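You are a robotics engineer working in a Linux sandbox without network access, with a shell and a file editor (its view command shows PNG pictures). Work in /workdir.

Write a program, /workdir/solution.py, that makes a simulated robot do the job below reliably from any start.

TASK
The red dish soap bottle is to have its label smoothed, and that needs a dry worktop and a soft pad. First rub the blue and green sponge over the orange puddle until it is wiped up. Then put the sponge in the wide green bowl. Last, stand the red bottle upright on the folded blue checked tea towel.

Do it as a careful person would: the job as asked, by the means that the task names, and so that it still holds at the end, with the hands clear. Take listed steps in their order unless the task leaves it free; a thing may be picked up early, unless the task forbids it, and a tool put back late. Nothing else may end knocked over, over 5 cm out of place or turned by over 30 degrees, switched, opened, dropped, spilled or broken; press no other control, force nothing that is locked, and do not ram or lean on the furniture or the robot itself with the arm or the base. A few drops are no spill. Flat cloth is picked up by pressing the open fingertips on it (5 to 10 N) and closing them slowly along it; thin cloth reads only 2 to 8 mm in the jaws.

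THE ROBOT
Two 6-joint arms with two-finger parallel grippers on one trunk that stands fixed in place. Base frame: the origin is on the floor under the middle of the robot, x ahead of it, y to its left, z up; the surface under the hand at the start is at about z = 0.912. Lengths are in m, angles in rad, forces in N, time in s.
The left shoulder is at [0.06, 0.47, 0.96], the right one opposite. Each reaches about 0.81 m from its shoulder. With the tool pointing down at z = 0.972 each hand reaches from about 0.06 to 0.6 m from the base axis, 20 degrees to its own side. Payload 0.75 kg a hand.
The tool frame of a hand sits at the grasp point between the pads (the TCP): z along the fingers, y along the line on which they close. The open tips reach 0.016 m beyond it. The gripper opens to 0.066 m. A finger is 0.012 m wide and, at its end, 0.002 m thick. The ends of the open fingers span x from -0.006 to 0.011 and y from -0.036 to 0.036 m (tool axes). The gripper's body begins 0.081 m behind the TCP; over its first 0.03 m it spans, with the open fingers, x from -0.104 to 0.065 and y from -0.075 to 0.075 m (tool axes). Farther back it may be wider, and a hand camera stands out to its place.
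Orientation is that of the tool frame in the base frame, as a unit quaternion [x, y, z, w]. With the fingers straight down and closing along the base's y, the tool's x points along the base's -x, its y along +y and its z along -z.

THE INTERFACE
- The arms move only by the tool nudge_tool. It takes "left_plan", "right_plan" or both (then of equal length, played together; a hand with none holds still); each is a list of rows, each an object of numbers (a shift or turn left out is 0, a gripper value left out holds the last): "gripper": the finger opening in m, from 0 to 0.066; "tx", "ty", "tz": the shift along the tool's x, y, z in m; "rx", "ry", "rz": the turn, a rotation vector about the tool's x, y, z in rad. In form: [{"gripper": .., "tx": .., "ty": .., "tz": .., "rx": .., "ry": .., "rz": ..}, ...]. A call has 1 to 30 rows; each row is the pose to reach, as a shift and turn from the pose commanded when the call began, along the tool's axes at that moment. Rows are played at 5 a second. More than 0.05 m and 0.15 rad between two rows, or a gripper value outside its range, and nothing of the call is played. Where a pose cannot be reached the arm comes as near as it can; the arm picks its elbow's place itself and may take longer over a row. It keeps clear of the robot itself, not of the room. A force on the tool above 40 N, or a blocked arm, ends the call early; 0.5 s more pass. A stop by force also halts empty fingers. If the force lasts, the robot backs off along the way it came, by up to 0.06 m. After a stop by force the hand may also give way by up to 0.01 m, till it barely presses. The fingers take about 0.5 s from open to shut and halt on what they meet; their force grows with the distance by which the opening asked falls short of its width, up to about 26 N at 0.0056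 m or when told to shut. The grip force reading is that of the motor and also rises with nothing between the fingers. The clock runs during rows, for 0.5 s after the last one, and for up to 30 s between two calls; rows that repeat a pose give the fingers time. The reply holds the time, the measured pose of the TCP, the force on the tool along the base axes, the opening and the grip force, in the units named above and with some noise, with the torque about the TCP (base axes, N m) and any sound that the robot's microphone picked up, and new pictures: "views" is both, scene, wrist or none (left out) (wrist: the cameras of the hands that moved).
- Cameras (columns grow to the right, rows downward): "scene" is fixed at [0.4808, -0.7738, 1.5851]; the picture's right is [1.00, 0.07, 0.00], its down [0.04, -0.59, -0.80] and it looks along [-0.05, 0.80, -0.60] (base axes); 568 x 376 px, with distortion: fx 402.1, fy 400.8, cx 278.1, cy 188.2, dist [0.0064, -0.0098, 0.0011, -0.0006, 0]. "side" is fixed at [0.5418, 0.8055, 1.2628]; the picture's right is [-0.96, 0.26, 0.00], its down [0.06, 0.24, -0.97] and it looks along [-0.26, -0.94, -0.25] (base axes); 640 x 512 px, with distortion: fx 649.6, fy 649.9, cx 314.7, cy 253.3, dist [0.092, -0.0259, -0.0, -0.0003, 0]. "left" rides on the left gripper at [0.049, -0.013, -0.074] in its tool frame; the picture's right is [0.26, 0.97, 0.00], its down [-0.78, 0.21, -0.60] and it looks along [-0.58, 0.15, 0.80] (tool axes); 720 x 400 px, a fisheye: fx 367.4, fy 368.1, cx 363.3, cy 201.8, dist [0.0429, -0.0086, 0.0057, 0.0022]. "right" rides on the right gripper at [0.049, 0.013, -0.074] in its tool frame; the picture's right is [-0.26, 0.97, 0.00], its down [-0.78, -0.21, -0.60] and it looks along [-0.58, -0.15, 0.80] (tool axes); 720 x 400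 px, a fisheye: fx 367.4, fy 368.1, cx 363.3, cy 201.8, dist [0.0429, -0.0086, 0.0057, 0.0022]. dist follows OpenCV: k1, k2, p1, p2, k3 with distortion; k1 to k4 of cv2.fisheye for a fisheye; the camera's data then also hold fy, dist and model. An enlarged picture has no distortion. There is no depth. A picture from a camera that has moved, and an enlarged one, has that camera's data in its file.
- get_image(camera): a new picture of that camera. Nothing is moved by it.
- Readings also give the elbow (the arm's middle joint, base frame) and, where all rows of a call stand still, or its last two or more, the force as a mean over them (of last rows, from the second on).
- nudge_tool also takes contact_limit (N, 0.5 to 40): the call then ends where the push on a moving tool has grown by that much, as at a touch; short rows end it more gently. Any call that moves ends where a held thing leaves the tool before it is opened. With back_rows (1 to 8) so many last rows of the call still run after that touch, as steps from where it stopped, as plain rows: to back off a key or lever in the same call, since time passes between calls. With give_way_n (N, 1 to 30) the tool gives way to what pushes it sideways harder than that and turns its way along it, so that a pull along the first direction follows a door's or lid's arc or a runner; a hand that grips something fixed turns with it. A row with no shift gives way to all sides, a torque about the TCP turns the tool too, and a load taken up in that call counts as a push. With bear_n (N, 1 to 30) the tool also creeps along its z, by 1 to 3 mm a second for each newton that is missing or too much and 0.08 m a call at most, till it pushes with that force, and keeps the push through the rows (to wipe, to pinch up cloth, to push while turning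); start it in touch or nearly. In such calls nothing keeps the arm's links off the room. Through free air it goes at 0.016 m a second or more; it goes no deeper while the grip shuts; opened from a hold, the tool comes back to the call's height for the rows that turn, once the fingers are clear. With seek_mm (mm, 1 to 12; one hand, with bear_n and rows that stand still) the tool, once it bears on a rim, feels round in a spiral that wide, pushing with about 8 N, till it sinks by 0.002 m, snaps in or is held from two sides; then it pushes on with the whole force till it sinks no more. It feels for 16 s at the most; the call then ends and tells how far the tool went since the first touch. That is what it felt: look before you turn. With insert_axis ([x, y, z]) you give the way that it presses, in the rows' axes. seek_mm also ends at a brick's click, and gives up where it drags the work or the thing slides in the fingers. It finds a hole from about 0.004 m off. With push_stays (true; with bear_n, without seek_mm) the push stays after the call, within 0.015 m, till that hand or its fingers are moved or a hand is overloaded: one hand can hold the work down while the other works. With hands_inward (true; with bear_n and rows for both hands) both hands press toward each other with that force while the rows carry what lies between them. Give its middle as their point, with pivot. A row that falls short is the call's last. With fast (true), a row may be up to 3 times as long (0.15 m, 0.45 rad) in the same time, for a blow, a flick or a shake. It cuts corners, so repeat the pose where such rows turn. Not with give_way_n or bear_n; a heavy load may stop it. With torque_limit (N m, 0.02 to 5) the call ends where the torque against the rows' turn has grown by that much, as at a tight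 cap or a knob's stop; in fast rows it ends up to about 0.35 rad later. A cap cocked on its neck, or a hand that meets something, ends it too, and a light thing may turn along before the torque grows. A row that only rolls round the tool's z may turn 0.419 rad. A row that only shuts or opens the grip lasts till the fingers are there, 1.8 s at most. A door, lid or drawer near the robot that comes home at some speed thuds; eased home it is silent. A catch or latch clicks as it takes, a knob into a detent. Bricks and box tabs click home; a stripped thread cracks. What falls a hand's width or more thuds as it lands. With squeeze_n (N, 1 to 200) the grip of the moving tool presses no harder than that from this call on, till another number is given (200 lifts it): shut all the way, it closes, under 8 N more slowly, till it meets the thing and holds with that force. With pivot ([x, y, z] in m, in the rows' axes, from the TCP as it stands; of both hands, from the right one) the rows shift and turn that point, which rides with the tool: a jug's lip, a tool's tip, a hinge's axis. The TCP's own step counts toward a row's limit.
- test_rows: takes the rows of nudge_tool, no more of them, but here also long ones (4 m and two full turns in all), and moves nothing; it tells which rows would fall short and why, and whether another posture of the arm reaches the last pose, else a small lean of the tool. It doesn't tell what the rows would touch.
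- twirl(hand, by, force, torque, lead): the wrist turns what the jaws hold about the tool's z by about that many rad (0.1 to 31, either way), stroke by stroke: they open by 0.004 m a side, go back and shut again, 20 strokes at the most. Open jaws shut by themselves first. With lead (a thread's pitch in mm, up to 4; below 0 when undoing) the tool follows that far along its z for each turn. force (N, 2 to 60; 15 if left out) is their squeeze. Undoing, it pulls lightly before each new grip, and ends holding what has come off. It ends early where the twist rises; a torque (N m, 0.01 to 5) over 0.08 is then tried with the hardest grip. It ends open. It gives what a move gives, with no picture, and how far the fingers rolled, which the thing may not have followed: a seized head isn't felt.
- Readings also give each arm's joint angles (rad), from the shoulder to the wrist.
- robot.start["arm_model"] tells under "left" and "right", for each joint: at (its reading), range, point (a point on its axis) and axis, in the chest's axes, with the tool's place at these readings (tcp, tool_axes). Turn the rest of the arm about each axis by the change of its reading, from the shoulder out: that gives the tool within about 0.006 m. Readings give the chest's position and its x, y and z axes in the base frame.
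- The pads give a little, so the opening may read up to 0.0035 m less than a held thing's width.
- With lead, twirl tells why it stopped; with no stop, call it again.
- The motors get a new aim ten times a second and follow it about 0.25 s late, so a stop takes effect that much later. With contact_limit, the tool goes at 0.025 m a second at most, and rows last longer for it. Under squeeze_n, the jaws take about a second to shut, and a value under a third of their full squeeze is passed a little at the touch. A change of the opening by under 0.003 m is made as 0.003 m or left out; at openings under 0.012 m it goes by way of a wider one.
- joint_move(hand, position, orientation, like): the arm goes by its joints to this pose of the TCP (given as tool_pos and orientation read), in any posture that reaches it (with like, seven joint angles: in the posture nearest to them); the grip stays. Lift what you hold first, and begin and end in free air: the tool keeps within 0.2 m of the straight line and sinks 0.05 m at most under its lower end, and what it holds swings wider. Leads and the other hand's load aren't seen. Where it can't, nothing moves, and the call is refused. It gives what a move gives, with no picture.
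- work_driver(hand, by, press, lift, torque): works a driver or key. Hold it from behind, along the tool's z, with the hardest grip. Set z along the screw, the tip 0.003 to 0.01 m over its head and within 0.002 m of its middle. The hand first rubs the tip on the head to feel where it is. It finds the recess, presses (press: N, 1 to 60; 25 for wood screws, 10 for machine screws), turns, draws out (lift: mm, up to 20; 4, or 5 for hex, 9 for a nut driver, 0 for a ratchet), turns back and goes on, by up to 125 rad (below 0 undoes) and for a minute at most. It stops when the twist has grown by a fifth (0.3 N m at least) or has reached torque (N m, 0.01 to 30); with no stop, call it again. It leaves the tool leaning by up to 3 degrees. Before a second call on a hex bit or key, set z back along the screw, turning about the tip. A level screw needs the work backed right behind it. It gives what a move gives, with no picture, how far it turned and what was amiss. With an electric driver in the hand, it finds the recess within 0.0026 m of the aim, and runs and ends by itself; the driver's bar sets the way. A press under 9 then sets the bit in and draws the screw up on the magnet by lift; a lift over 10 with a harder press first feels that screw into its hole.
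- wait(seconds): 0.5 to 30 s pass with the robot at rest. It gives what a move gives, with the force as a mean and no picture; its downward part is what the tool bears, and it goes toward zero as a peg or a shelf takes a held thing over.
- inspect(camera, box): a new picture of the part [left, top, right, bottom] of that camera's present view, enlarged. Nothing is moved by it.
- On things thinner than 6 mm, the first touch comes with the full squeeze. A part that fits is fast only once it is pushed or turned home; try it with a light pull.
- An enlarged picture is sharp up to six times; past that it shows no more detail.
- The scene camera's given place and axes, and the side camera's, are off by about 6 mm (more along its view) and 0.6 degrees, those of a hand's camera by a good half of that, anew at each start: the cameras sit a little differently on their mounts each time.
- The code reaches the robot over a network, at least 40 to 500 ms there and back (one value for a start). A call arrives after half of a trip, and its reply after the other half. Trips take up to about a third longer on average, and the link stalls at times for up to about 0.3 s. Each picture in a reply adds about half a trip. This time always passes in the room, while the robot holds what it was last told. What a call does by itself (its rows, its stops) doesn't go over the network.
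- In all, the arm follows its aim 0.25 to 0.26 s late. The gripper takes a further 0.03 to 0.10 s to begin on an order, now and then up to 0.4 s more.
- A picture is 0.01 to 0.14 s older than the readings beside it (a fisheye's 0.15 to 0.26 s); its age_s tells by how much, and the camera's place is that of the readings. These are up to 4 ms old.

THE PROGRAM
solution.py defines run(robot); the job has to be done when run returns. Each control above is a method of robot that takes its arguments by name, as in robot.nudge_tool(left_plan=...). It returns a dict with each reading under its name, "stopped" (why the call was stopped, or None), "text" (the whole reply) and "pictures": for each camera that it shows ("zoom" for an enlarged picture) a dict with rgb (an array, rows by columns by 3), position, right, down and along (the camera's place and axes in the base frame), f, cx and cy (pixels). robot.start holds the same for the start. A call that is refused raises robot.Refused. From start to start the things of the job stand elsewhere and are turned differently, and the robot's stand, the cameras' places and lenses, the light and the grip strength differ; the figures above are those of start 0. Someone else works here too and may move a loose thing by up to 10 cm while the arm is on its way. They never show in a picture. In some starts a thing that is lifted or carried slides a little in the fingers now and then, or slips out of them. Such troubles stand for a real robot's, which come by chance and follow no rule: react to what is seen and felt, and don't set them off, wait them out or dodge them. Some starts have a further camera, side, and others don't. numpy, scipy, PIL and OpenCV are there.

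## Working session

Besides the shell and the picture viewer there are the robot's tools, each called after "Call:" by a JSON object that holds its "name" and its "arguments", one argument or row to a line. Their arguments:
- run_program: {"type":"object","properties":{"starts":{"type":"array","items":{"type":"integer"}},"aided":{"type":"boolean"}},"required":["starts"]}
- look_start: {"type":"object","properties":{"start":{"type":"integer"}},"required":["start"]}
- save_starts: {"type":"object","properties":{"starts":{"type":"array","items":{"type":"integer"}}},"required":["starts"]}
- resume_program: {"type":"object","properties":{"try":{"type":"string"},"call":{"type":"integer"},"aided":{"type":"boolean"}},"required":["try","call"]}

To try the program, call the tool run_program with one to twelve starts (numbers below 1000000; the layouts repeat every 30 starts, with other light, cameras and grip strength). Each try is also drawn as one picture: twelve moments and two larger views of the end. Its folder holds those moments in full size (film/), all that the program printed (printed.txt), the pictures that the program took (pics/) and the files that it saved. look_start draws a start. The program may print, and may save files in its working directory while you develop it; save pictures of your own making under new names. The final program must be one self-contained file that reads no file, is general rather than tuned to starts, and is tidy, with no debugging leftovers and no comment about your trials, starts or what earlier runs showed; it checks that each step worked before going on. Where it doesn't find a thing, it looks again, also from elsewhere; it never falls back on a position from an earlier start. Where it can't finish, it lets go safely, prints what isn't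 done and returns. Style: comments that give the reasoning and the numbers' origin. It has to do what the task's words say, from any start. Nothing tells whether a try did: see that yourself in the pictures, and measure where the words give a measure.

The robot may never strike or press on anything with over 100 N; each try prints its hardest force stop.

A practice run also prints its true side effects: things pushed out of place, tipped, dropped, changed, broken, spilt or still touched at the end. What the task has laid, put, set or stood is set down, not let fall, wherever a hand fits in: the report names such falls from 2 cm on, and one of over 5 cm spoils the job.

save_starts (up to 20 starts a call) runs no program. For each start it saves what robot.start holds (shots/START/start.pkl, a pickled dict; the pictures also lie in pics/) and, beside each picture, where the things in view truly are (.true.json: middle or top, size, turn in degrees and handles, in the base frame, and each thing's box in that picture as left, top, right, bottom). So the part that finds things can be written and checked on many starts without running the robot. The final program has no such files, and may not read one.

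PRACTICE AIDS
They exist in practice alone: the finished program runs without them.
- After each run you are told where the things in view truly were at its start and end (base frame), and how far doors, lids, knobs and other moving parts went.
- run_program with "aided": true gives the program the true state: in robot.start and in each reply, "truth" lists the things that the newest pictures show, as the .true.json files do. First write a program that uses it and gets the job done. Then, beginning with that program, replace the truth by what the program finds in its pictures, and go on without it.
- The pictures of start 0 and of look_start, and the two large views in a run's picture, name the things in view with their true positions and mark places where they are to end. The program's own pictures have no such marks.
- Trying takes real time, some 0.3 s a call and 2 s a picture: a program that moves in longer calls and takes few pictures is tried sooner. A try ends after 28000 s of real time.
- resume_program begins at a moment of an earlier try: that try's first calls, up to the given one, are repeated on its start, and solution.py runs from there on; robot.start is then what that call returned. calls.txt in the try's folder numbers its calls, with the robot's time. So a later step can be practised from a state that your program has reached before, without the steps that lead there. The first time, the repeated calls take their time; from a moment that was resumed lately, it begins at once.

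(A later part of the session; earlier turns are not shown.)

```bash
cd /workdir && cat dev/src/b_vision.py
```

```text
# ---------------------------------------------------------------------------------------------
# Pictures
# ---------------------------------------------------------------------------------------------
class View:
    """A picture, its camera, its colour maps, and the bodies that stand in its way."""

    def __init__(self, picture, pose=None):
        self.rgb = picture["rgb"]
        self.height, self.width = self.rgb.shape[:2]
        self.focal = np.array([picture["f"], picture.get("fy", picture["f"])], float)
        self.middle = np.array([picture["cx"], picture["cy"]], float)
        self.fisheye = picture.get("model") == "fisheye"
        self.dist = np.array(picture.get("dist", np.zeros(5)), float)
        self.position, self.axes = pose or self.given_pose(picture)
        self.screens = []
        self.smooth = smooth = cv2.GaussianBlur(self.rgb.astype(np.float32), (0, 0), 0.8)
        # Worktop and robot are grey and fill most of the darker half: they give the colour cast.
        sample = smooth[::6, ::6].reshape(-1, 3) + 1
        grey = sample.mean(axis=1)
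        dull = (np.ptp(sample, axis=1) < 0.35 * grey) & (grey < np.percentile(grey, 70))
        cast = np.median(sample[dull] / grey[dull, None], axis=0) if dull.sum() > 100 else np.ones(3)
        red, green, blue = np.moveaxis(smooth / cast.astype(np.float32), 2, 0)
        self.light = (red + green + blue) / 3
        # Signed maps for finding edges, in grey levels.
        self.greenness = green - np.maximum(red, blue)
        self.coolness = np.maximum(green, blue) - red
        self.redness = red - np.maximum(green, blue)
        # Over the bare worktop's, the puddle's warmth is 0.5, that of a film left of it 0.1 to 0.3.
        self.warmth = (red - blue) / (self.light + 10)
        # Masks by ratios, which don't depend on the light's strength. Typical ratios: pad 0.18
        # and bowl 0.4 green, bottle 0.6 red, puddle 0.24 red and 0.5 against blue, worktop 0.
        red_ratio = self.redness / (red + 10)
        self.green = self.greenness > 0.075 * (green + 10)
        self.blue = (blue - red > 0.17 * (blue + 10)) & (blue > green)
        self.red = (red_ratio > 0.4) & (green - blue < 0.15 * red)
        self.orange = (red_ratio > 0.07) & (green - blue > 0.09 * (red + 10)) & (red - blue > 0.22 * (red + 10))

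    @staticmethod
    def given_pose(picture):
        axes = np.array([picture["right"], picture["down"], picture["along"]], float).T
        return np.array(picture["position"], float), Rotation.from_matrix(axes).as_matrix()

    def flat(self, points):
        """Points in the distortion-free image plane, where straight edges stay straight."""
        local = (np.atleast_2d(points) - self.position) @ self.axes
        return local[:, :2] / np.maximum(local[:, 2:], 0.003)

    def pixels(self, xy):
        k = self.dist
        r2 = (xy ** 2).sum(axis=-1, keepdims=True)
        if self.fisheye:
            r = np.sqrt(r2) + 1e-9
            t = np.arctan(r)
            xy = xy / r * t * (1 + k[0] * t ** 2 + k[1] * t ** 4 + k[2] * t ** 6 + k[3] * t ** 8)
        else:
            # The polynomial folds back far outside the picture, so it is held at its rim's value.
            r2 = np.minimum(r2, 1.5)
            x, y = xy[..., :1], xy[..., 1:]
            skew = np.concatenate([2 * k[2] * x * y + k[3] * (r2 + 2 * x * x),
                                   2 * k[3] * x * y + k[2] * (r2 + 2 * y * y)], axis=-1)
            xy = xy * (1 + k[0] * r2 + k[1] * r2 ** 2 + k[4] * r2 ** 3) + skew * (r2 < 1.5)
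        return xy * self.focal + self.middle

    def project(self, points):
        return self.pixels(self.flat(points))

    def read(self, image, uv):
        """The image's values at pixels of any array shape; zero outside the picture."""
        maps = np.clip(uv, -9, 9999).astype(np.float32).reshape(-1, uv.shape[-2], 2)
        values = cv2.remap(image.astype(np.float32, copy=False), maps, None, cv2.INTER_LINEAR)
        return values.reshape(uv.shape[:-1] + image.shape[2:])

    def framed(self, uv):
        return (uv > 2).all(axis=1) & (uv < [self.width - 3, self.height - 3]).all(axis=1)

    def open_at(self, xy, distance, margin=0.0):
        """Which image-plane points, at that distance, lie in the picture and behind no screen."""
        free = self.framed(self.pixels(xy))
        for body in self.screens:
            if ((body - self.position) @ self.axes[:, 2]).max() < 0.01:
                continue
            nearest = np.linalg.norm(body - self.position, axis=1).min()
            outline = hull_of(self.flat(body))
            near = free & (distance > nearest)
            near &= (xy > outline.min(axis=0) - margin).all(axis=1) & (xy < outline.max(axis=0) + margin).all(axis=1)
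            if len(outline) > 2 and near.any():
                free[near] = beyond_hull(outline, xy[near]) > margin
        return free

    def sees(self, points):
        points = np.atleast_2d(points)
        return self.open_at(self.flat(points), np.linalg.norm(points - self.position, axis=1))

    def covers(self, body, points, margin=0.0):
        """Which points appear within the outline of a convex body, grown by `margin` m."""
        reach = np.linalg.norm(body.mean(axis=0) - self.position)
        return beyond_hull(hull_of(self.flat(body)), self.flat(points)) < margin / reach


class Plan:
    """A picture redrawn from above, for things of a known height over the worktop."""

    CELL = 0.004
    # All of the worktop that either hand can reach.
    X, Y = np.arange(0.15, 0.88, CELL), np.arange(-0.62, 0.66, CELL)

    def __init__(self, view, height):
        x, y = np.meshgrid(self.X, self.Y, indexing="ij")
        self.view, self.shape = view, x.shape
        self.points = np.c_[x.ravel(), y.ravel(), np.full(x.size, TABLE + height)]
        self.uv = view.project(self.points).reshape(self.shape + (2,))
        self.seen = view.sees(self.points).reshape(self.shape)

    def draw(self, mask):
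        return self.view.read(mask, self.uv)

    def within(self, body, margin):
        return self.view.covers(body, self.points, margin).reshape(self.shape)

    def best_match(self, inside, outside, depth_of, size, rim, yaws):
        """Slide a shape over the plan: `inside` votes within it, `outside` in a rim round it.

        Returns the score (1 at best), the place and the yaw.
        """
        n = int((size / 2 + rim) / self.CELL) + 1
        x, y = np.mgrid[-n:n + 1, -n:n + 1] * self.CELL
        inside, outside = inside.astype(np.float32), outside.astype(np.float32)
        best = (-np.inf, None, 0.0)
        for yaw in yaws:
            depth = depth_of(x * np.cos(yaw) + y * np.sin(yaw), y * np.cos(yaw) - x * np.sin(yaw))
            body, band = (depth > 0).astype(np.float32), ((depth <= 0) & (depth > -rim)).astype(np.float32)
            score = cv2.filter2D(inside, -1, body / body.sum(), borderType=cv2.BORDER_CONSTANT)
            score += cv2.filter2D(outside, -1, band / band.sum(), borderType=cv2.BORDER_CONSTANT)
            if score.max() > best[0]:
                best = (float(score.max()), self.points[score.argmax()], yaw)
        return best


def rectangle_depth(length, width):
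    return lambda x, y: np.minimum(length / 2 - abs(x), width / 2 - abs(y))


class Part(NamedTuple):
    """A convex body whose outline shows in a picture, except where it runs within `covers`."""
    body: np.ndarray
    # A map that drops by at least `contrast` at the outline, or a colour picture that changes so.
    feature: np.ndarray
    contrast: float
    covers: list = []


def edge_points(view, part, reach, count=64):
    """Search across a part's expected outline, `reach` pixels either way, for its edge.

    Returns the edge points in the image plane, and how many places were open to view.
    """
    body, feature, contrast, covers = part
    outline = hull_of(view.flat(body))
    sides = np.roll(outline, -1, axis=0) - outline
    ends = np.cumsum(np.linalg.norm(sides, axis=1))
    along = (np.arange(count) + 0.5) * ends[-1] / count
    side = np.searchsorted(ends, along)
    tangent = unit(sides[side])
    xy = outline[side] + sides[side] - tangent * (ends[side] - along)[:, None]
    # A pixel of a fisheye covers more of the image plane the farther out it lies.
    normal = np.c_[tangent[:, 1], -tangent[:, 0]]
    pixel = 1e-4 / np.linalg.norm(view.pixels(xy + 1e-4 * normal) - view.pixels(xy), axis=1)[:, None]
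    steps = np.arange(-reach - 2, reach + 2.1, 0.5)
    lines = xy[:, None] + steps[:, None] * (normal * pixel)[:, None]
    profile = sum(view.read(feature, view.pixels(lines + k * (tangent * pixel)[:, None])) for k in (-1, 0, 1)) / 3
    drop = profile[:, :-8] + profile[:, 2:-6] - profile[:, 6:-2] - profile[:, 8:]
    if feature.ndim == 3:
        drop = np.linalg.norm(drop, axis=2)
    at = (drop * (1 - 0.4 * (steps[4:-4] / reach) ** 2)).argmax(axis=1)
    rows = np.arange(count)
    found = lines[rows, at + 4]
    distance, margin = np.linalg.norm(body.mean(axis=0) - view.position), 4 / view.focal[0]
    is_open = view.open_at(xy, distance, margin)
    for other in covers:
        is_open &= beyond_hull(hull_of(view.flat(other)), xy) > 0
    good = is_open & view.open_at(found, distance, margin) & (drop[rows, at] / 2 > contrast)
    return found[good], int(is_open.sum())


def fit_outline(view, parts, guess, spread, reaches):
    """Fit a model's outlines to the picture's edges.

    parts(x) lists the model's parts for the parameters x, and `spread` is how far each parameter
    may be from `guess`. Returns x and the share of the open outline that lies on an edge.
    """
    guess, spread = np.asarray(guess, float), np.asarray(spread, float)
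    x, share = guess, 0.0
    for reach in reaches:
        edges = [edge_points(view, part, reach) for part in parts(x)]
        if sum(len(found) for found, _ in edges) < 10:
            return x, 0.0

        def misses(scaled):
            return view.focal[0] * np.concatenate([beyond_hull(hull_of(view.flat(part.body)), found)
                                                   for part, (found, _) in zip(parts(guess + scaled * spread), edges)])

        def residuals(scaled):
            # A logarithmic loss, so that edges of other things hardly count.
            soft = max(1.0, reach / 5)
            miss = misses(scaled) / soft
            return np.r_[np.sign(miss) * np.sqrt(np.log1p(miss ** 2)) * 0.7, scaled]

        scaled = least_squares(residuals, (x - guess) / spread, method="lm", max_nfev=120, xtol=1e-3, ftol=1e-3).x
        x = guess + scaled * spread
        share = float((abs(misses(scaled)) < 2.5).sum() / max(20, sum(n for _, n in edges)))
    return x, share


# ---------------------------------------------------------------------------------------------
# The things
# ---------------------------------------------------------------------------------------------
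class Thing:
    """Where something stands: the middle of its underside, its axes, and how well that fitted."""

    def __init__(self, place, yaw=0.0, fit=1.0, lean=(0.0, 0.0)):
        self.place, self.yaw, self.fit, self.lean = np.array(place, float), float(yaw), fit, np.array(lean)
        self.axes = from_vector([lean[0], lean[1], 0.0]) @ turn("z", yaw)

    def put(self, points):
        return self.place + points @ self.axes.T


class Puddle(Thing):
    """A puddle has no set shape, so the worktop points that it covers are kept."""

    def __init__(self, points, fit=1.0):
        super().__init__(points.mean(axis=0), fit=fit)
        self.points = points


def slab(low, high):
    return np.vstack([rounded_rectangle(SPONGE_L, SPONGE_W, SPONGE_CORNER, z) for z in (low, high)])


def ovals(rows):
    return np.vstack([oval(*row) for row in rows])


SPONGE_BODY, PAD_BODY = slab(0.0, SPONGE_H), slab(SPONGE_H - SPONGE_PAD, SPONGE_H)
BOWL_BODY = ovals([(BOWL_H, BOWL_R, BOWL_R, 2.0, 48), (0.0, BOWL_FOOT_R, BOWL_FOOT_R)])
# Belly, shoulder, neck, cap and nozzle overlap, as each has to be convex.
BOTTLE_PIECES = [ovals(BOTTLE[:3]), ovals(BOTTLE[1:5]),
                 ovals([(CAP_LOW - 0.015, NECK_R, NECK_R), (CAP_LOW + 0.005, NECK_R, NECK_R)]),
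                 ovals([(CAP_LOW, CAP_R, CAP_R), (CAP_HIGH, CAP_R, CAP_R)]),
                 ovals([(CAP_LOW + 0.005, NOZZLE_R, NOZZLE_R), (BOTTLE_H - 0.004, NOZZLE_R, NOZZLE_R),
                        (BOTTLE_H, NOZZLE_R - 0.002, NOZZLE_R - 0.002)])]
BOTTLE_BODY = np.vstack(BOTTLE_PIECES)


def find_bowl(view):
    plan = Plan(view, BOWL_H)
    green = plan.draw(view.green)
    score, place, _ = plan.best_match(green - 0.5 * (1 - green) * plan.seen, -green,
                                      lambda x, y: BOWL_R - np.hypot(x, y), 2 * BOWL_R, 0.02, [0.0])
    if score < 0.3:
        return None
    x, share = fit_outline(view, lambda x: [Part(Thing(at_height(x, 0)).put(BOWL_BODY), view.greenness, 12)],
                           place[:2], [0.02, 0.02], [6, 3])
    return Thing(at_height(x, 0), fit=share) if share > 0.3 else Thing(at_height(place, 0), fit=share)


def sponge_parts(view, sponge):
    return [Part(sponge.put(PAD_BODY), view.greenness, 4), Part(sponge.put(SPONGE_BODY), view.coolness, 6)]


def find_sponge(view, bowl, height=0.0):
    """The sponge, `height` over the worktop: a pad-sized green patch that isn't part of the bowl."""
    plan = Plan(view, height + SPONGE_H - SPONGE_PAD / 2)
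    counts = ~plan.within(bowl.put(BOWL_BODY), 0.004) if bowl else np.ones(plan.shape, bool)
    green = plan.draw(view.green) * counts
    score, place, yaw = plan.best_match(green - 0.5 * (1 - green) * (plan.seen & counts), -green,
                                        rectangle_depth(SPONGE_L, SPONGE_W), np.hypot(SPONGE_L, SPONGE_W),
                                        0.012, np.radians(np.arange(0, 180, 10)))
    if score < 0.35:
        return None
    x, share = fit_outline(view, lambda x: sponge_parts(view, Thing(at_height(x, height), x[2])),
                           [place[0], place[1], yaw], [0.01, 0.01, 0.3], [6, 4, 3])
    return Thing(at_height(x, height), x[2], share)


def refine_sponge(view, sponge, shift=0.008, lean=0.06, reaches=(24, 14, 8, 4, 3)):
    """The sponge's whole pose from a hand's camera, in the terms of that arm's readings.

    The hand leans by up to 6 degrees from its reading, so the sponge seems to lean the other way.
    """
    x, share = fit_outline(view, lambda x: sponge_parts(view, Thing(x[:3], x[3], lean=x[4:])),
                           [*sponge.place, sponge.yaw, *sponge.lean], [shift] * 3 + [0.15, lean, lean], reaches)
    return Thing(x[:3], x[3], share, x[4:])


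def find_towel(view):
    """The checked towel: a rectangle of its size in which blue and white alternate."""
    # Seen at a slant, its raised edges cover worktop behind it: look at two heights.
    cloth, bare = True, False
    for height in (0.7 * TOWEL_FOLD, 0.0):
        plan = Plan(view, height)
        check = cv2.morphologyEx((plan.draw(view.blue) > 0.5).astype(np.uint8), cv2.MORPH_CLOSE, np.ones((7, 7), np.uint8)) > 0
        # Over one repeat of the check (3.6 cm) its white pales the blue; plain blue things stay deep.
        check &= cv2.blur(plan.draw(view.coolness), (9, 9)) < 0.65 * cv2.blur(plan.draw(view.light), (9, 9))
        cloth, bare = cloth & check, bare | (~check & plan.seen)
    score, place, yaw = plan.best_match(1.0 * cloth - bare, -1.0 * cloth, rectangle_depth(TOWEL_L, TOWEL_W),
                                        np.hypot(TOWEL_L, TOWEL_W), 0.03, np.radians(np.arange(0, 180, 4)))
    return Thing(place, yaw, score) if score > 0.2 else None


def bottle_score(view, places, yaw):
    """For each place, how much of a standing bottle is red, less the red beside and above it."""
    # The label, between the first two heights, is white.
    heights = np.array([0.015, 0.105, 0.12, 0.135, 0.15, 0.162, 0.174, 0.186])
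    across = unit(np.cross(places - view.position, UP))
    facing = (across @ level(yaw))[:, None]
    wide, thick = (np.interp(heights, BOTTLE[:, 0], BOTTLE[:, k]) for k in (1, 2))
    half = np.sqrt((wide * facing) ** 2 + thick ** 2 * (1 - facing ** 2))
    axis = places[:, None] + heights[:, None] * UP
    # A hand's camera has only the bottle's top in its picture.
    shown = view.framed(view.project(axis.reshape(-1, 3))).reshape(len(places), -1)

    def red_at(offsets):
        points = axis + offsets[..., None] * across[:, None]
        red = view.read(view.red, view.project(points.reshape(-1, 3)).reshape(len(places), -1, 2))
        return (red * shown).sum(axis=1) / np.maximum(shown.sum(axis=1), 3)

    inside = np.mean([red_at(k * half) for k in (-0.75, 0, 0.75)], axis=0)
    beside = np.mean([red_at(k * (half + 0.008)) for k in (-1, 1)], axis=0)
    return inside - beside - 0.3 * view.read(view.red, view.project(places + (CAP_HIGH + 0.005) * UP)[:, None])[:, 0]


def matt_redness(view, place):
    """The redness without the gleams on a bottle at that place, which are up to 6 mm wide."""
    size = int(0.003 * view.focal[0] / np.linalg.norm(place + CAP_LOW * UP - view.position)) * 2 + 3
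    return cv2.morphologyEx(view.redness, cv2.MORPH_CLOSE, cv2.getStructuringElement(cv2.MORPH_ELLIPSE, (size, size)))


def bottle_parts(view, redness, bottle):
    belly, shoulder, neck, cap, nozzle = (bottle.put(piece) for piece in BOTTLE_PIECES)
    return [Part(belly, redness, 15, [shoulder]), Part(shoulder, redness, 15, [belly, neck, cap]),
            Part(neck, redness, 15, [shoulder, cap]), Part(cap, view.smooth, 15, [nozzle]),
            Part(nozzle, view.smooth, 15, [cap])]


def find_bottle(view, heights=(0.0,)):
    """The bottle, if it stands upright with its foot at about one of these heights."""
    places = box(Plan.X[::2], Plan.Y[::2], TABLE + np.array(heights))
    places = places[view.read(view.red, view.project(places + 0.17 * UP).reshape(len(Plan.X[::2]), -1, 2)).ravel() > 0.5]
    places = places[np.linalg.norm(places + CAP_LOW * UP - view.position, axis=1) > 0.06][:30000]
    if not len(places):
        return None
    best, reach = None, 14 if view.fisheye else 6
    for yaw in np.radians([0, 45, 90, 135]):
        scores = bottle_score(view, places, yaw)
        if scores.max() < 0.45:
            continue
        place = places[scores.argmax()]
        redness = matt_redness(view, place)
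        x, share = fit_outline(view, lambda x: bottle_parts(view, redness, Thing(x[:3], x[3]))[:4],
                               [*place, yaw], [0.02, 0.02, np.ptp(heights) / 3 + 1e-4, 0.6], [reach, reach * 2 // 3, 3])
        share *= bottle_score(view, x[None, :3], x[3])[0]
        if best is None or share > best.fit:
            best = Thing(x[:3], x[3], share)
    return best if best and best.fit > 0.25 else None


def refine_bottle(view, bottle):
    """The bottle's whole pose from a hand's camera; it is fitted by the cap, which is to be held."""
    def posed(x, fit=1.0):
        return Thing(x[:3] - Thing(np.zeros(3), x[3], lean=x[4:]).put(CAP_LOW * UP), x[3], fit, x[4:])

    redness = matt_redness(view, bottle.place)
    return posed(*fit_outline(view, lambda x: bottle_parts(view, redness, posed(x))[1:],
                              [*bottle.put(CAP_LOW * UP), bottle.yaw, *bottle.lean],
                              [0.008] * 3 + [0.4, 0.03, 0.03], (20, 12, 7, 4, 3)))


def find_puddle(view):
    """The most vividly orange patch of a puddle's size."""
    plan = Plan(view, 0.0)
    # Red and green blur to orange along the bottle's edge; an opening takes such seams away.
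    orange = cv2.morphologyEx(((plan.draw(view.orange) > 0.5) & plan.seen).astype(np.uint8),
                              cv2.MORPH_OPEN, np.ones((3, 3), np.uint8))
    vivid = plan.draw(view.redness / (view.light + 10))
    count, labels = cv2.connectedComponents(orange)
    # The puddle's vividness is 0.3 to 0.5, that of wood up to 0.2, of a dried stain 0.12. Where
    # the bottle mirrors the bowl it looks orange too, but that is over 0.65.
    best, most = None, 0.22
    for label in range(1, count):
        patch = labels == label
        if 0.0008 < patch.sum() * Plan.CELL ** 2 < 0.008 and most < np.percentile(vivid[patch], 70) < 0.62:
            best, most = patch, np.percentile(vivid[patch], 70)
    if best is None:
        return None
    # The fit is the share of its border that is in view: where that is hidden, it may go on.
    border = (cv2.dilate(best.astype(np.uint8), np.ones((5, 5), np.uint8)) > 0) & ~best
    return Puddle(plan.points[best.ravel()], float(plan.seen[border].mean()))


def puddle_offset(view, puddle):
    """From where a camera sees the puddle to where it is known to be, or None if it is hidden.

    The known shape is slid over the picture, so that a part of the puddle is enough.
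    """
    plan = Plan(view, 0.0)
    orange = (plan.draw(view.orange) > 0.5) & plan.seen
    near = np.linalg.norm(plan.points - puddle.place, axis=1).reshape(plan.shape) < 0.1
    cells = KDTree(puddle.points[:, :2] - puddle.place[:2])
    score, place, _ = plan.best_match(near * (orange - 0.5 * (plan.seen & ~orange)), -1.0 * orange,
                                      lambda x, y: 0.75 * Plan.CELL - cells.query(np.stack([x, y], axis=-1))[0],
                                      2 * np.linalg.norm(cells.data, axis=1).max() + 0.01, 0.01, [0.0])
    print('puddle offset', score, puddle.place - place)  #D
    return puddle.place - place if score > 0.25 else None
```

```bash
cd /workdir && cat dev/src/c_arm.py
```

```text
# ---------------------------------------------------------------------------------------------
# The arms
# ---------------------------------------------------------------------------------------------
def tool_axes(heading, tilt):
    """Fingers tilted from straight down toward `heading`, closing level, the camera below them."""
    along = level(heading) * np.sin(tilt) - UP * np.cos(tilt)
    closing = level(heading + np.pi / 2)
    return np.c_[np.cross(closing, along), closing, along]


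def beam(a, b, radius):
    across = unit(np.cross(b - a, [0.01, 0.0, 1.0]))
    third = unit(np.cross(b - a, across))
    return np.array([end + radius * (i * across + j * third) for end in (a, b) for i in (-1, 1) for j in (-1, 1)])


# The corners of a finger's end and the slopes of its edges per metre back from it, in tool axes
# with y counted outward from the pad: the camera side, the far side, and the outer edge.
TIP_NEAR, TIP_FAR = np.array([0.0078, 0.0, 0.016]), np.array([-0.0025, 0.0, 0.016])
EDGE_NEAR, EDGE_FAR = np.array([0.172, 0.131, -1.0]), np.array([-0.364, 0.101, -1.0])
EDGE_OUTER = np.array([0.172, 0.535, -1.0])
FINGER = np.vstack([TIP_NEAR, TIP_FAR, TIP_NEAR + [0, 0.002, 0], TIP_FAR + [0, 0.002, 0],
                    TIP_NEAR + 0.066 * EDGE_NEAR, TIP_FAR + 0.066 * EDGE_FAR,
                    box([-0.02, 0.02], [0.039], [-0.05]), box([-0.02, 0.02], [0.008, 0.036], [-0.075])])
# The rail, the motor block with the wrist, the mount on the far side, and the camera.
HAND_PARTS = [box([-0.025, 0.025], [-0.075, 0.075], [-0.075, -0.10]), box([-0.04, 0.025], [-0.03, 0.03], [-0.10, -0.22]),
              box([-0.11, -0.04], [-0.028, 0.028], [-0.085, -0.135]), box([0.025, 0.066], [-0.028, 0.028], [-0.066, -0.092])]


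def fingers(opening):
    return [(FINGER + [0, opening / 2, 0]) * [1, side, 1] for side in (-1, 1)]


def hand_points(opening):
    """Points spread over the hand, in tool axes, for clearances."""
    blends = np.linspace(0, 1, 7)[:, None, None, None]
    points = np.vstack([(blends * part[:, None] + (1 - blends) * part[None]).reshape(-1, 3)
                        for part in fingers(opening) + HAND_PARTS])
    return points[np.unique(np.round(points / 0.008), axis=0, return_index=True)[1]]


def camera_offset(view):
    """How far a hand's camera sits from its given place, from the open fingers' edges in `view`.

    `view` has its pose in tool axes. The mount differs by some millimetres from start to start,
    which is as much as the play between the sponge and the open fingers.
    """
    edges = [(TIP_NEAR, TIP_FAR, 2), (TIP_FAR, TIP_FAR + 0.036 * EDGE_FAR, 5),
             (TIP_NEAR + [0, 0.001, 0], TIP_NEAR + [0, 0.001, 0] + 0.036 * EDGE_OUTER, 5),
             (TIP_NEAR + 0.008 * EDGE_NEAR, TIP_NEAR + 0.04 * EDGE_NEAR, 3)]
    points, ways = [], []
    for side in (-1, 1):
        for start, end, pieces in edges:
            t = (np.arange(8 * pieces)[:, None] + 0.5) / (8 * pieces)
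            points.append((start + (end - start) * t + [0, OPEN / 2, 0]) * [1, side, 1])
            ways.append(np.tile((end - start) * [1, side, 1], (len(t), 1)))
    points, ways = np.vstack(points), np.vstack(ways)
    tangent = unit(view.project(points + 0.01 * ways) - view.project(points))
    offset = np.zeros(3)
    for blur, span, steps in ((2.0, 0.011, 23), (1.2, 0.0015, 9), (1.2, 0.0004, 5)):
        image = cv2.GaussianBlur(np.log(view.rgb.astype(np.float32) + 12), (0, 0), blur)
        tries = offset + box(*[np.linspace(-span, span, steps)] * 3)
        uv = view.project((points - tries[:, None]).reshape(-1, 3)).reshape(len(tries), -1, 2)
        slope = (view.read(cv2.Sobel(image, cv2.CV_32F, 0, 1, scale=blur / 8), uv) * tangent[:, :1]
                 - view.read(cv2.Sobel(image, cv2.CV_32F, 1, 0, scale=blur / 8), uv) * tangent[:, 1:])
        # Averaging along short pieces cancels the worktop's speckle; strong edges are capped.
        strength = np.linalg.norm(slope.reshape(len(tries), -1, 8, 3).mean(axis=2), axis=2)
        offset = tries[(strength / (strength + 0.12)).mean(axis=1).argmax()]
    return offset


class Arm:
    """One arm: its readings, its geometry, and moves that allow for its joints' friction."""

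    # By how much the command leads the waist, the shoulder and the elbow (rad): as they turn
    # back or up, as they turn on or down, and at the most while they rest. Taken a little short
    # of what was measured, so that corrections don't overshoot.
    FREE = np.array([[-0.002, -0.011, -0.0085], [0.002, 0.011, 0.0085], [0.002, 0.011, 0.0085]])
    # The bottle's weight shifts and widens these dead bands.
    LADEN = np.array([[-0.002, -0.042, -0.014], [0.002, -0.003, 0.004], [0.002, -0.024, 0.0]])
    # The wrist stays 1 cm short of the stretched arm, and away from the waist's axis.
    FAR, NEAR = UPPER_ARM + FOREARM - 0.010, 0.10

    def __init__(self, robot, side):
        self.robot, self.side, self.shoulder = robot, side, SHOULDER[side]
        self.lag, self.band = np.zeros(3), self.FREE
        self.update(robot.start)
        picture = robot.start["pictures"][side]
        position, axes = View.given_pose(picture)
        position, self.camera_axes = (position - self.position) @ self.axes, self.axes.T @ axes
        self.camera_position = position + camera_offset(View(picture, (position, self.camera_axes)))

    def update(self, reply):
        self.position = np.array(reply[self.side + "_tool_pos"], float)
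        self.axes = Rotation.from_quat(reply[self.side + "_orientation"]).as_matrix()
        self.opening = reply[self.side + "_gripper_width"]
        self.squeeze = reply[self.side + "_grasp_force"]
        self.elbow = np.array(reply[self.side + "_elbow"], float)
        self.angles = [float(angle) for angle in reply[self.side + "_joint angles"]]

    def put(self, points):
        return self.position + points @ self.axes.T

    def camera_pose(self):
        return self.put(self.camera_position), self.axes @ self.camera_axes

    def bodies(self):
        """The arm as convex bodies in the base frame."""
        wrist = self.position - HAND * self.axes[:, 2]
        return ([self.put(part) for part in fingers(self.opening) + HAND_PARTS]
                + [beam(self.shoulder, self.elbow, 0.045), beam(self.elbow, wrist, 0.035)])

    def joints(self, position, axes):
        """Waist, shoulder and elbow angles for a tool pose, with the elbow up."""
        w = position - HAND * axes[:, 2] - self.shoulder
        bend = np.arccos(np.clip((w @ w - UPPER_ARM ** 2 - FOREARM ** 2) / (2 * UPPER_ARM * FOREARM), -1, 1))
        dip = -np.arctan2(w[2], np.hypot(w[0], w[1])) - np.arctan2(FOREARM * np.sin(bend), UPPER_ARM + FOREARM * np.cos(bend))
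        return np.array([bearing(w), dip, bend])

    def shifted(self, position, axes, change):
        """Where a tool pose goes if waist, shoulder and elbow turn by `change`."""
        def links(q):
            upper, fore = turn("z", q[0]) @ turn("y", q[1]), turn("z", q[0]) @ turn("y", q[1] + q[2])
            return UPPER_ARM * upper[:, 0] + FOREARM * fore[:, 0], fore

        q = self.joints(position, axes)
        (wrist, fore), (new_wrist, new_fore) = links(q), links(q + change)
        new_axes = new_fore @ fore.T @ axes
        return position + new_wrist - wrist + HAND * (new_axes - axes)[:, 2], new_axes

    def by_elbow(self, position, axes):
        """The position of that height and heading which is reached without raising the shoulder."""
        waist, dip, _ = self.joints(position, axes)
        dip = max(dip, self.joints(self.position, self.axes)[1])
        rise = position[2] - HAND * axes[2, 2] - self.shoulder[2]
        reach = UPPER_ARM * np.cos(dip) + np.sqrt(max(0.0, FOREARM ** 2 - (rise + UPPER_ARM * np.sin(dip)) ** 2))
        return self.shoulder + reach * level(waist) + rise * UP + HAND * axes[:, 2]

    def reaches(self, position, axes, spare=0.0):
        w = position - HAND * axes[:, 2] - self.shoulder
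        return np.linalg.norm(w) < self.FAR - spare and np.hypot(w[0], w[1]) > self.NEAR

    def is_level(self):
        return self.axes[2, 2] > -0.3

    def heading_to(self, point):
        return bearing(point - self.shoulder)

    def polar(self, point):
        """A point's distance and heading from the shoulder."""
        return np.array([apart(self.shoulder, point), self.heading_to(point)])

    def through(self, stops, step, spin=0.11):
        """Poses along straight ways from here through the stops, `step` m and `spin` rad apart at most."""
        poses = []
        for (p0, a0), (p1, a1) in zip([(self.position, self.axes)] + stops, stops):
            way = to_vector(a0.T @ a1)
            count = int(max(1, np.ceil(np.linalg.norm(p1 - p0) / step), np.ceil(np.linalg.norm(way) / spin)))
            poses += [(p0 + (p1 - p0) * k / count, a0 @ from_vector(way * k / count)) for k in range(1, count + 1)]
        return poses

    def follow(self, poses, grip=None, hold=0, **options):
        """Run through tool poses, as they are to be read.

        Returns why it stopped early, or None, and the poses that are left then.
        Rows count from the commanded pose, which leads the reading by the joints' lag. Each row
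        leads by the lag that the joints will have on their way to it.
        """
        poses = list(poses) + [poses[-1]] * hold
        low, high, resting = self.band
        for first in range(0, len(poses), 30):
            start_q = self.joints(self.position, self.axes)
            origin, origin_axes = self.shifted(self.position, self.axes, self.lag)
            rows, q, lag, needed = [], start_q, self.lag, np.minimum(self.lag, resting)
            for position, axes in poses[first:first + 30]:
                change = self.joints(position, axes) - q
                # A joint that is to turn by less than one count of its encoder is left alone.
                moves = abs(change) > 0.0015
                needed, q = np.where(moves, np.where(change < 0, low, high), needed), q + change * moves
                # The wide laden band is crossed in two rows, which keeps each within its limit.
                lag = lag + np.clip(needed - lag, -np.ptp(self.FREE), np.ptp(self.FREE))
                aim, aim_axes = self.shifted(position, axes, lag)
                values = [*(aim - origin) @ origin_axes, *to_vector(origin_axes.T @ aim_axes)]
                rows.append(dict(zip(("tx", "ty", "tz", "rx", "ry", "rz"), map(float, values))))
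            if grip is not None:
                rows[0]["gripper"] = grip
            reply = self.robot.nudge_tool(**{self.side + "_plan": rows}, **options)
            self.update(reply)
            trace(self, reply, poses[first:first + 30][-1], options)  #D
            # A joint that didn't budge has used up less of its dead band than was meant.
            turned = self.joints(self.position, self.axes) - start_q
            stuck = abs(turned) < 0.002
            print('JOINTS', self.side[0], int(self.band is self.LADEN), len(rows), int(bool(reply['stopped']) or 'bear_n' in options), *(np.r_[q, lag - self.lag, q - start_q, turned - q + start_q] * 1000).round(1))  #D
            self.lag = np.where(stuck, np.clip(lag + q - start_q - turned, low, high), lag)
            if reply["stopped"]:
                # A stop makes the measured pose the commanded one.
                self.lag = np.zeros(3)
                row = re.search(r"row (\d+)", reply["stopped"])
                return reply["stopped"], poses[first + (int(row[1]) - 1 if row else 0):]
            # Friction and load account for 2 cm at most.
            if np.linalg.norm(self.position - position) > 0.035:
                return "it fell short", poses[first:]
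        return None, []

    def swing(self, position, axes):
        """Go to a pose by the joints. Along a line, the arm stalls where its wrist is straight."""
        reply = self.robot.joint_move(hand=self.side, position=position.tolist(), like=self.angles,
                                      orientation=Rotation.from_matrix(axes).as_quat().tolist())
        self.update(reply)
        trace(self, reply, (position, axes), {'swing': 1})  #D
        self.lag = np.clip(self.joints(position, axes) - self.joints(self.position, self.axes), *self.band[:2])

    def grip(self, opening, **options):
        """Set the fingers, and give them time to get there."""
        self.follow([(self.position, self.axes)], grip=opening, hold=4, **options)
```

```bash
cd /workdir && sed -n 1,400p dev/src/d_task.py
```

```text
# ---------------------------------------------------------------------------------------------
# Room to move
# ---------------------------------------------------------------------------------------------
OPEN_HAND = hand_points(OPEN)


def cylinder_gap(points, place, radius, height):
    side = np.linalg.norm(points[..., :2] - place[:2], axis=-1) - radius
    above = points[..., 2] - TABLE - height
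    return np.where((side > 0) & (above > 0), np.hypot(side, above), np.maximum(side, above)).min(axis=-1)


def bowl_gap(points, bowl):
    return cylinder_gap(points, bowl.place, BOWL_R, BOWL_H)


def bottle_gap(points, bottle):
    """The bottle counts as round and as wide as its broad side, however it is turned."""
    radius = np.interp(points[..., 2] - TABLE, BOTTLE[:, 0], BOTTLE[:, 1])
    return cylinder_gap(points, bottle.place, np.maximum(radius, CAP_R), BOTTLE_H)


def towel_depth(towel, points):
    """How far points lie inside the towel's outline."""
    local = (points - towel.place) @ towel.axes
    return rectangle_depth(TOWEL_L, TOWEL_W)(local[..., 0], local[..., 1])


def placed(points, poses):
    """Points given in tool axes, at each of the poses."""
    return np.array([position + points @ axes.T for position, axes in poses])


# ---------------------------------------------------------------------------------------------
# The job
# ---------------------------------------------------------------------------------------------
class Setback(Exception):
    """A step went wrong in a way that looking afresh and beginning it again may mend."""


class Grasp(NamedTuple):
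    """From which end the hand comes, which finger leads, its tilt, and how far off centre it grips."""
    flip: float
    side: int
    tilt: float
    along: float


class Job:
    # Leaning the fingers forward lengthens the reach and takes the hand's mount away from the
    # bottle. Much more would bring the camera, which is under them, down on the bowl's rim.
    SPONGE_TILT = np.radians(28)
    # The fingertips' height as they hold the sponge; their lower corners are 3 mm lower still.
    TIP_HEIGHT = 0.013
    # The open fingers are only 3 mm wider than the sponge, and the hand is good to 2 mm a side.
    # So one finger leads, comes down with room to spare and shoves the sponge sideways a little;
    # that leaves the whole play to the other finger. Stages, as `sponge_pose` takes them:
    HOVER = [(0.006, 0.12, 0.26), (0.006, 0.07, 0.26), (0.006, 0.041, 0.26)]
    ENTRY = [(0.006, 0.022, 0.26), (-0.004, 0.022, 0.26), (-0.011, 0.021, 0.0), (-0.012, TIP_HEIGHT, 0.0)]
    # The sponge is soft: 2 cm of squeeze give about 5 N, ample for its weight and the rubbing.
    # Empty fingers read 1 N at most.
    SPONGE_GRIP, SPONGE_FELT = 0.038, 2.0
    # The cap is held with level fingers, which keeps the elbow well bent: near full stretch the
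    # joints' friction reads as 40 N. Tilted up a little, the wrist never has to be straight.
    CAP_HOLD, CAP_TILT = (CAP_LOW + CAP_HIGH) / 2, np.radians(92)
    # How near to the shoulder a level hand can come, and between which distances it can work.
    LEVEL_NEAREST, CAP_NEAREST, CAP_REACH = 0.29, 0.35, 0.76
    # With the bottle 0.68 m out the shoulder's motor still raises the arm; at 0.70 m it stalls.
    STRONG = 0.675
    # Up to this tilt the wrist is bent downward wherever the hand is.
    STEEP = np.radians(55)
    # Loads travel low, so that a slip is no great fall. The bottle has to pass the towel's fold.
    SPONGE_LIFT, BOTTLE_LIFT = 0.018, TOWEL_FOLD + 0.012

    def __init__(self, robot):
        self.robot = robot
        self.arms = {side: Arm(robot, side) for side in ("left", "right")}
        self.left, self.right = self.arms["left"], self.arms["right"]
        self.fixed = [name for name in ("scene", "side") if name in robot.start["pictures"]]
        # By how much each camera's given place has to be shifted to agree with the right hand.
        self.shift = {}
        self.bowl = self.bottle = self.puddle = None
        # Which arm holds something, what it is, and its points in tool axes.
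        self.holder = self.held = self.load = None
        # The hand's tilts and heights at which sponge and bottle were taken off the worktop.
        self.sponge_tilt = self.sponge_height = self.cap_axes = self.cap_height = self.cap_error = None
        self.strong = self.STRONG

    # ----- Looking -----------------------------------------------------------------------------
    def view(self, camera, past_bottle=True):
        """A new picture, with the arms, what they hold and the bottle marked as in its way."""
        picture = self.robot.get_image(camera=camera)["pictures"][camera]
        own = self.arms.get(camera)
        position, axes = own.camera_pose() if own else View.given_pose(picture)
        view = View(picture, (position + self.shift.get(camera, 0.0), axes))
        for arm in self.arms.values():
            view.screens += arm.bodies()[:2] if arm is own else arm.bodies()
        if self.held == "sponge" or (self.held and past_bottle):
            view.screens.append(self.holder.put(self.load))
        if self.bottle and past_bottle and self.held != "bottle":
            view.screens.append(self.bottle.put(BOTTLE_BODY))
        return view

    def free_arms(self):
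        return [arm for arm in self.arms.values() if arm is not self.holder]

    def locate(self, name, finder, sure):
        """Find a thing with the fixed cameras, else with the free hands, else from other places.

        The first sighting whose fit reaches `sure` is taken, or else the best one.
        """
        best = None
        for swing in (None, 0.0, -0.45, 0.45):
            if swing is not None:
                for arm in self.free_arms():
                    self.stand_back(arm, swing)
            for camera in self.fixed + [arm.side for arm in self.free_arms()]:
                view = self.view(camera, past_bottle=name != "bottle")
                thing = finder(view)
                tell(f'{name} by {camera}', thing)  #D
                if thing and thing.fit >= sure:
                    return thing
                if thing and (best is None or thing.fit > best.fit):
                    best = thing
            if best and (swing is not None or best.fit > 0.7 * sure):
                return best
        raise Setback(f"the {name} is nowhere to be seen")

    def locate_bottle(self):
        self.bottle = self.locate("bottle", find_bottle, 0.55)

    def locate_bowl(self):
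        self.bowl = self.locate("bowl", find_bowl, 0.7)

    def locate_towel(self):
        return self.locate("towel", find_towel, 0.55)

    # ----- Moving ------------------------------------------------------------------------------
    def gaps(self, arm, poses, ignore=()):
        """How near the hand and its load come to the bowl and the bottle, at each pose."""
        points = placed(np.vstack([OPEN_HAND, self.load]) if arm is self.holder else OPEN_HAND, poses)
        gaps = np.ones(len(poses))
        if self.bowl and "bowl" not in ignore:
            gaps = np.minimum(gaps, bowl_gap(points, self.bowl))
        if self.bottle and "bottle" not in ignore and not (self.held == "bottle" and arm is self.holder):
            gaps = np.minimum(gaps, bottle_gap(points, self.bottle))
        return gaps

    def drive(self, arm, poses, **options):
        """Run through poses; a stop by force and a lost load are setbacks."""
        for _ in range(12):
            why, poses = arm.follow(poses, **options)
            if arm is self.holder and not self.still_held():
                name, self.holder, self.held = self.held, None, None
                raise Setback(f"the {name} slipped out of the fingers")
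            if why is None:
                return
            if "left the tool" not in why:
                raise Setback(f"the {arm.side} arm was stopped ({why})")
            # The load only shifted in the fingers: go on.
            poses = arm.through(poses[:1], 0.015) + poses[1:]
            options.pop("hold", None)
        raise Setback(f"the {arm.side} arm keeps stopping")

    def move(self, arm, position, axes=None, step=0.025, within=None):
        """Go straight to a pose and come to rest; correct a miss of more than `within` m."""
        axes = arm.axes if axes is None else axes
        for _ in range(3):
            self.drive(arm, arm.through([(position, axes)], step), hold=2)
            if within is None or np.linalg.norm(arm.position - position) < within:
                return

    def travel(self, arm, position, axes, step=0.03, within=None):
        """Go to a pose by the lowest way that keeps 3 cm from bowl and bottle."""
        start, goal = (arm.position, arm.axes), (position, axes)
        halfway = arm.axes @ from_vector(to_vector(arm.axes.T @ axes) / 2)
        middle = (arm.position + position) / 2
        routes = [[goal]]
        routes += [[(middle - back * level(arm.heading_to(middle)), halfway), goal] for back in (0.05, 0.1, 0.15)]
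        for height in np.maximum(max(arm.position[2], position[2]) - TABLE, [0.0, 0.1, 0.2, 0.28]):
            routes.append([(at_height(arm.position, height), arm.axes), (at_height(position, height), axes), goal])
        wanted = min(0.03, self.gaps(arm, [start, goal]).min() - 0.003)
        best, most = None, -np.inf
        for route in routes:
            poses = arm.through(route, step)
            gap = self.gaps(arm, poses).min() - (not all(arm.reaches(*pose, spare=-0.007) for pose in poses))
            if gap > most:
                best, most = poses, gap
            if gap >= wanted:
                break
        print(f'  travel {arm.side} route {len(route)} gap {most:.3f} wanted {wanted:.3f}') if most < 0.03 or len(route) > 1 else 0  #D
        self.drive(arm, best, hold=2)
        if within and np.linalg.norm(arm.position - position) > within:
            self.move(arm, position, axes, within=within)

    def stand_back(self, arm, swing=0.0):
        """Out of the way and above the bottle, facing the puddle or else the shared worktop."""
        heading = arm.heading_to(self.puddle.place if self.puddle else np.array([0.4, 0.0, TABLE])) + swing
        position, axes = at_height(arm.shoulder + 0.3 * level(heading), 0.25), tool_axes(heading, 0.15)
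        if np.linalg.norm(arm.position - position) > 0.015:
            self.travel(arm, position, axes)

    def still_held(self):
        """Empty fingers close up and go slack."""
        if self.held == "bottle":
            return self.holder.opening > NOZZLE_R
        return self.holder.squeeze > self.SPONGE_FELT

    def release(self, arm):
        """Open, and draw the fingers back."""
        self.holder = self.held = None
        arm.band = arm.FREE
        arm.grip(OPEN)
        if arm.is_level():
            # The hand sags by up to 4 cm in a swing, which would wedge it on the bottle's shoulder.
            radius, heading = arm.polar(arm.position)
            back = np.clip(radius - self.LEVEL_NEAREST, 0.0, 0.10)
            self.move(arm, arm.position - back * level(heading) + 0.01 * UP, step=0.012)
            arm.swing(arm.position + 0.03 * UP, tool_axes(heading, self.STEEP))
        else:
            self.move(arm, arm.position + 0.07 * unit(-arm.axes[:, 2] + 0.2 * UP), step=0.012)

    def recover(self):
        """After a setback: put down what is held, and get both hands out of the way."""
        if self.held == "sponge":
            if apart(self.right.position, self.bowl.place) < BOWL_R + SPONGE_L / 2:
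                self.travel(self.right, at_height(self.puddle.place, self.sponge_height + self.SPONGE_LIFT), self.right.axes)
            self.put_down_sponge(0.0)
        elif self.held:
            self.put_down_bottle(self.holder)
        for arm in self.arms.values():
            if arm.opening < OPEN - 0.004 or arm.is_level():
                self.release(arm)
        self.bottle = find_bottle(self.view(self.fixed[0], past_bottle=False)) or self.bottle
        for arm in self.arms.values():
            self.stand_back(arm)

    def attempt(self, step, tries=6):
        for k in range(tries):
            try:
                if k:
                    self.recover()
                return step()
            except (Setback, self.robot.Refused) as error:
                print(f"Setback: {error}.")
        raise Setback(f"{tries} attempts failed")

    # ----- The survey --------------------------------------------------------------------------
    def survey(self):
        """Find the puddle, and make it the landmark by which the cameras agree with the hand.

        From afar a camera is wrong by up to 4 cm; the hand's, from close by, by under 1 cm.
        """
        for arm in self.arms.values():
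            self.stand_back(arm)
        self.shift = {}
        self.locate_bottle()
        self.locate_bowl()
        rough = self.locate("puddle", find_puddle, 0.9)
        views = {camera: self.view(camera, past_bottle=False) for camera in self.fixed}
        self.puddle, heading = rough, self.right.heading_to(rough.place)
        # From these places the puddle shows between the picture's upper edge and the fingertips.
        for back, height in ((0.085, 0.11), (0.085, 0.11), (0.14, 0.17)):
            self.travel(self.right, at_height(self.puddle.place, height) - back * level(heading), tool_axes(heading, self.SPONGE_TILT))
            view = self.view("right")
            close = find_puddle(view)
            tell('puddle close', close); show('puddle', view, [close.points] if close else [])  #D
            if close and close.fit > 0.9 and apart(close.place, rough.place) < 0.08:
                self.puddle = close
                break
            # A part of it still tells where to aim.
            offset = puddle_offset(view, self.puddle)
            if offset is not None:
                self.puddle = Puddle(self.puddle.points - offset)
        for camera, view in views.items():
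            # The bottle may hide a part of the puddle: as this camera places it, errors and all.
            bottle = find_bottle(view)
            view.screens += [bottle.put(BOTTLE_BODY)] if bottle else []
            offset = puddle_offset(view, self.puddle)
            if offset is not None:
                self.shift[camera] = offset
        self.fixed.sort(key=lambda camera: camera not in self.shift)
        self.stand_back(self.right)

    # ----- The sponge --------------------------------------------------------------------------
    def sponge_pose(self, sponge, grasp, gap, height, roll):
        """The hand's pose with its leading fingertip `gap` m beside the sponge, `height` m up.

        `roll` dips that finger under the other. Higher up the hand keeps back, as its camera looks ahead.
        """
        frame = sponge.axes @ turn("z", grasp.flip)
        axes = frame @ turn("x", -grasp.side * roll) @ tool_axes(0.0, grasp.tilt)
        back = np.tan(grasp.tilt) * (height - self.TIP_HEIGHT) + 0.3 * max(0.0, height - 0.045)
        tip = sponge.place + frame @ [grasp.along + 0.005 - back, grasp.side * (SPONGE_W / 2 + gap), height]
        return tip - axes @ [0.0026, grasp.side * OPEN / 2, 0.016], axes

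    def choose_grasp(self, sponge):
        """Across the sponge's middle if there is room; beside the bowl, off centre."""
        best, least = None, np.inf
        for grasp in map(Grasp._make, itertools.product((0.0, np.pi), (-1, 1), self.SPONGE_TILT + np.radians([0, -12, 8]),
                                                        (0.0, -0.012, 0.012))):
            poses = [self.sponge_pose(sponge, grasp, *stage) for stage in self.HOVER + self.ENTRY]
            if not all(self.right.reaches(*pose) for pose in poses):
                continue
            off_line = abs(bearing(level(sponge.yaw + grasp.flip - self.right.heading_to(sponge.place))))
            crowded = max(0.0, 0.008 - self.gaps(self.right, poses, ["bottle"]).min())
            crowded += 2 * max(0.0, 0.02 - self.gaps(self.right, poses, ["bowl"]).min())
            # In units of 1 mm too little room: a right angle at the wrist counts as 1.2 mm, and
            # 12 mm off centre as 2 mm. The shove had better go away from the worktop's front edge.
            cost = 1000 * crowded + 0.5 * off_line ** 2 + 10 * abs(grasp.tilt - self.SPONGE_TILT) + 160 * abs(grasp.along)
            cost -= 0.3 * grasp.side * np.sin(sponge.yaw + grasp.flip)
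            if cost < least:
                best, least = grasp, cost
        if best is None:
            raise Setback("the sponge is out of reach")
        print('grasp', best, least)  #D
        return best

    def pick_sponge(self):
        """Steer the open fingers round the sponge by the hand's camera, and check how they sit."""
        arm = self.right
        self.locate_bottle()
        self.locate_bowl()
        sponge = self.locate("sponge", lambda view: find_sponge(view, self.bowl), 0.7)
        grasp = self.choose_grasp(sponge)
        self.travel(arm, *self.sponge_pose(sponge, grasp, *self.HOVER[0]))
        view = self.view(arm.side)
        guesses = [sponge, find_sponge(view, self.bowl)]
        sponge = max((refine_sponge(view, guess) for guess in guesses if guess), key=lambda thing: thing.fit)
        tell('sponge first', sponge); show('sponge', view, [sponge.put(PAD_BODY), sponge.put(SPONGE_BODY)])  #D
        if sponge.fit < 0.6:
            raise Setback("the sponge isn't where it was")
        grasp = self.choose_grasp(sponge)
        if np.linalg.norm(self.sponge_pose(sponge, grasp, *self.HOVER[0])[0] - arm.position) > 0.03:
            self.travel(arm, *self.sponge_pose(sponge, grasp, *self.HOVER[0]))
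        for stage in self.HOVER[1:] + self.HOVER[-1:] * 3:
            self.move(arm, *self.sponge_pose(sponge, grasp, *stage), step=0.015)
            view = self.view(arm.side)
            sponge = refine_sponge(view, sponge)
            miss = self.sponge_pose(sponge, grasp, *stage)[0] - arm.position
            tell(f'sponge {stage[1]} miss {(miss * 1000).round(1)}', sponge); show('sponge', view, [sponge.put(PAD_BODY), sponge.put(SPONGE_BODY)])  #D
            if sponge.fit < 0.55:
                raise Setback("the sponge isn't where it was")
            if stage is self.HOVER[-1] and np.linalg.norm(miss) < 0.004:
                break
        self.drive(arm, arm.through([self.sponge_pose(sponge, grasp, *stage) for stage in self.ENTRY], 0.003, spin=0.04), hold=2)
        view = self.view(arm.side)
        shoved = sponge.place + sponge.axes @ turn("z", grasp.flip) @ [0.0, grasp.side * self.ENTRY[-1][0], 0.0]
        inside = refine_sponge(view, Thing(shoved, sponge.yaw, lean=sponge.lean))
        tell(f'sponge in {(inside.put(0.027 * UP) - arm.position) @ arm.axes}', inside); show('sponge', view, [inside.put(PAD_BODY), inside.put(SPONGE_BODY)])  #D
        # A finger that has come down on the sponge's edge dents and tips it.
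        if inside.fit < 0.7 or np.linalg.norm(inside.lean - sponge.lean) > 0.08 or apart(inside.place, shoved) > 0.012:
            self.move(arm, arm.position + 0.05 * UP, step=0.012)
            raise Setback("the fingers didn't come round the sponge")
        arm.grip(self.SPONGE_GRIP)
        self.holder, self.held = arm, "sponge"
        self.load = (inside.put(SPONGE_BODY) - arm.position) @ arm.axes
        self.sponge_tilt = float(np.arccos(-arm.axes[2, 2]))
        self.sponge_height = arm.position[2] - TABLE
        self.move(arm, arm.position + self.SPONGE_LIFT * UP, step=0.009, within=0.005)

    def put_down_sponge(self, floor):
        """Let the sponge go on a floor `floor` m over the worktop, and feel that it stays behind.

        It is too soft for its touch to be felt through the joints' friction, so this goes by the
        height at which it was picked up. Turned askew by a few degrees, it wedges in the open
        fingers. They then slide down its sides, nearly to the floor, and twist till it lies square.
        """
        arm = self.right
        place, axes = at_height(arm.position, self.sponge_height + floor), arm.axes
        self.holder = self.held = None
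        for depth in (0.0, 0.007, 0.008, 0.009):
            self.move(arm, place + 0.006 * UP, axes, step=0.008, within=0.007)
            arm.grip(OPEN)
            if depth:
                self.move(arm, place - depth * UP, axes, step=0.005, within=0.003)
                self.drive(arm, arm.through([(place - depth * UP, turn("z", angle) @ axes) for angle in (0.26, -0.26, 0.0)], 0.005))
            self.move(arm, place + 0.034 * UP, axes, step=0.008, within=0.008)
            arm.grip(self.SPONGE_GRIP)
            if arm.squeeze < self.SPONGE_FELT:
                return self.release(arm)
        self.holder, self.held = arm, "sponge"
        raise Setback("the sponge sticks in the fingers")

    def wiping_lanes(self, dirt, height):
        """The hand's axes and a path on which the sponge passes over all of `dirt`, both ways."""
        arm, middle = self.right, dirt.mean(axis=0)
        steps = np.arange(-0.09, 0.091, 0.0075)
        best = None
        for swing in np.radians([0, -20, 20, -40, 40, -60, 60]):
            heading = arm.heading_to(middle) + swing
            frame, axes = turn("z", heading), tool_axes(heading, self.sponge_tilt)
            grid = at_height(middle, height) + box(steps, steps, [0.0]) @ frame.T
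            free = grid[(self.gaps(arm, [(point, axes) for point in grid]) > 0.018) & [arm.reaches(p, axes) for p in grid]]
            if not len(free):
                continue
            # The sponge presses hardest near the fingers: count dirt that they can't get close to.
            offsets = abs((dirt[:, None] - free[None]) @ frame)[..., :2] / [SPONGE_L / 2, SPONGE_W / 2]
```

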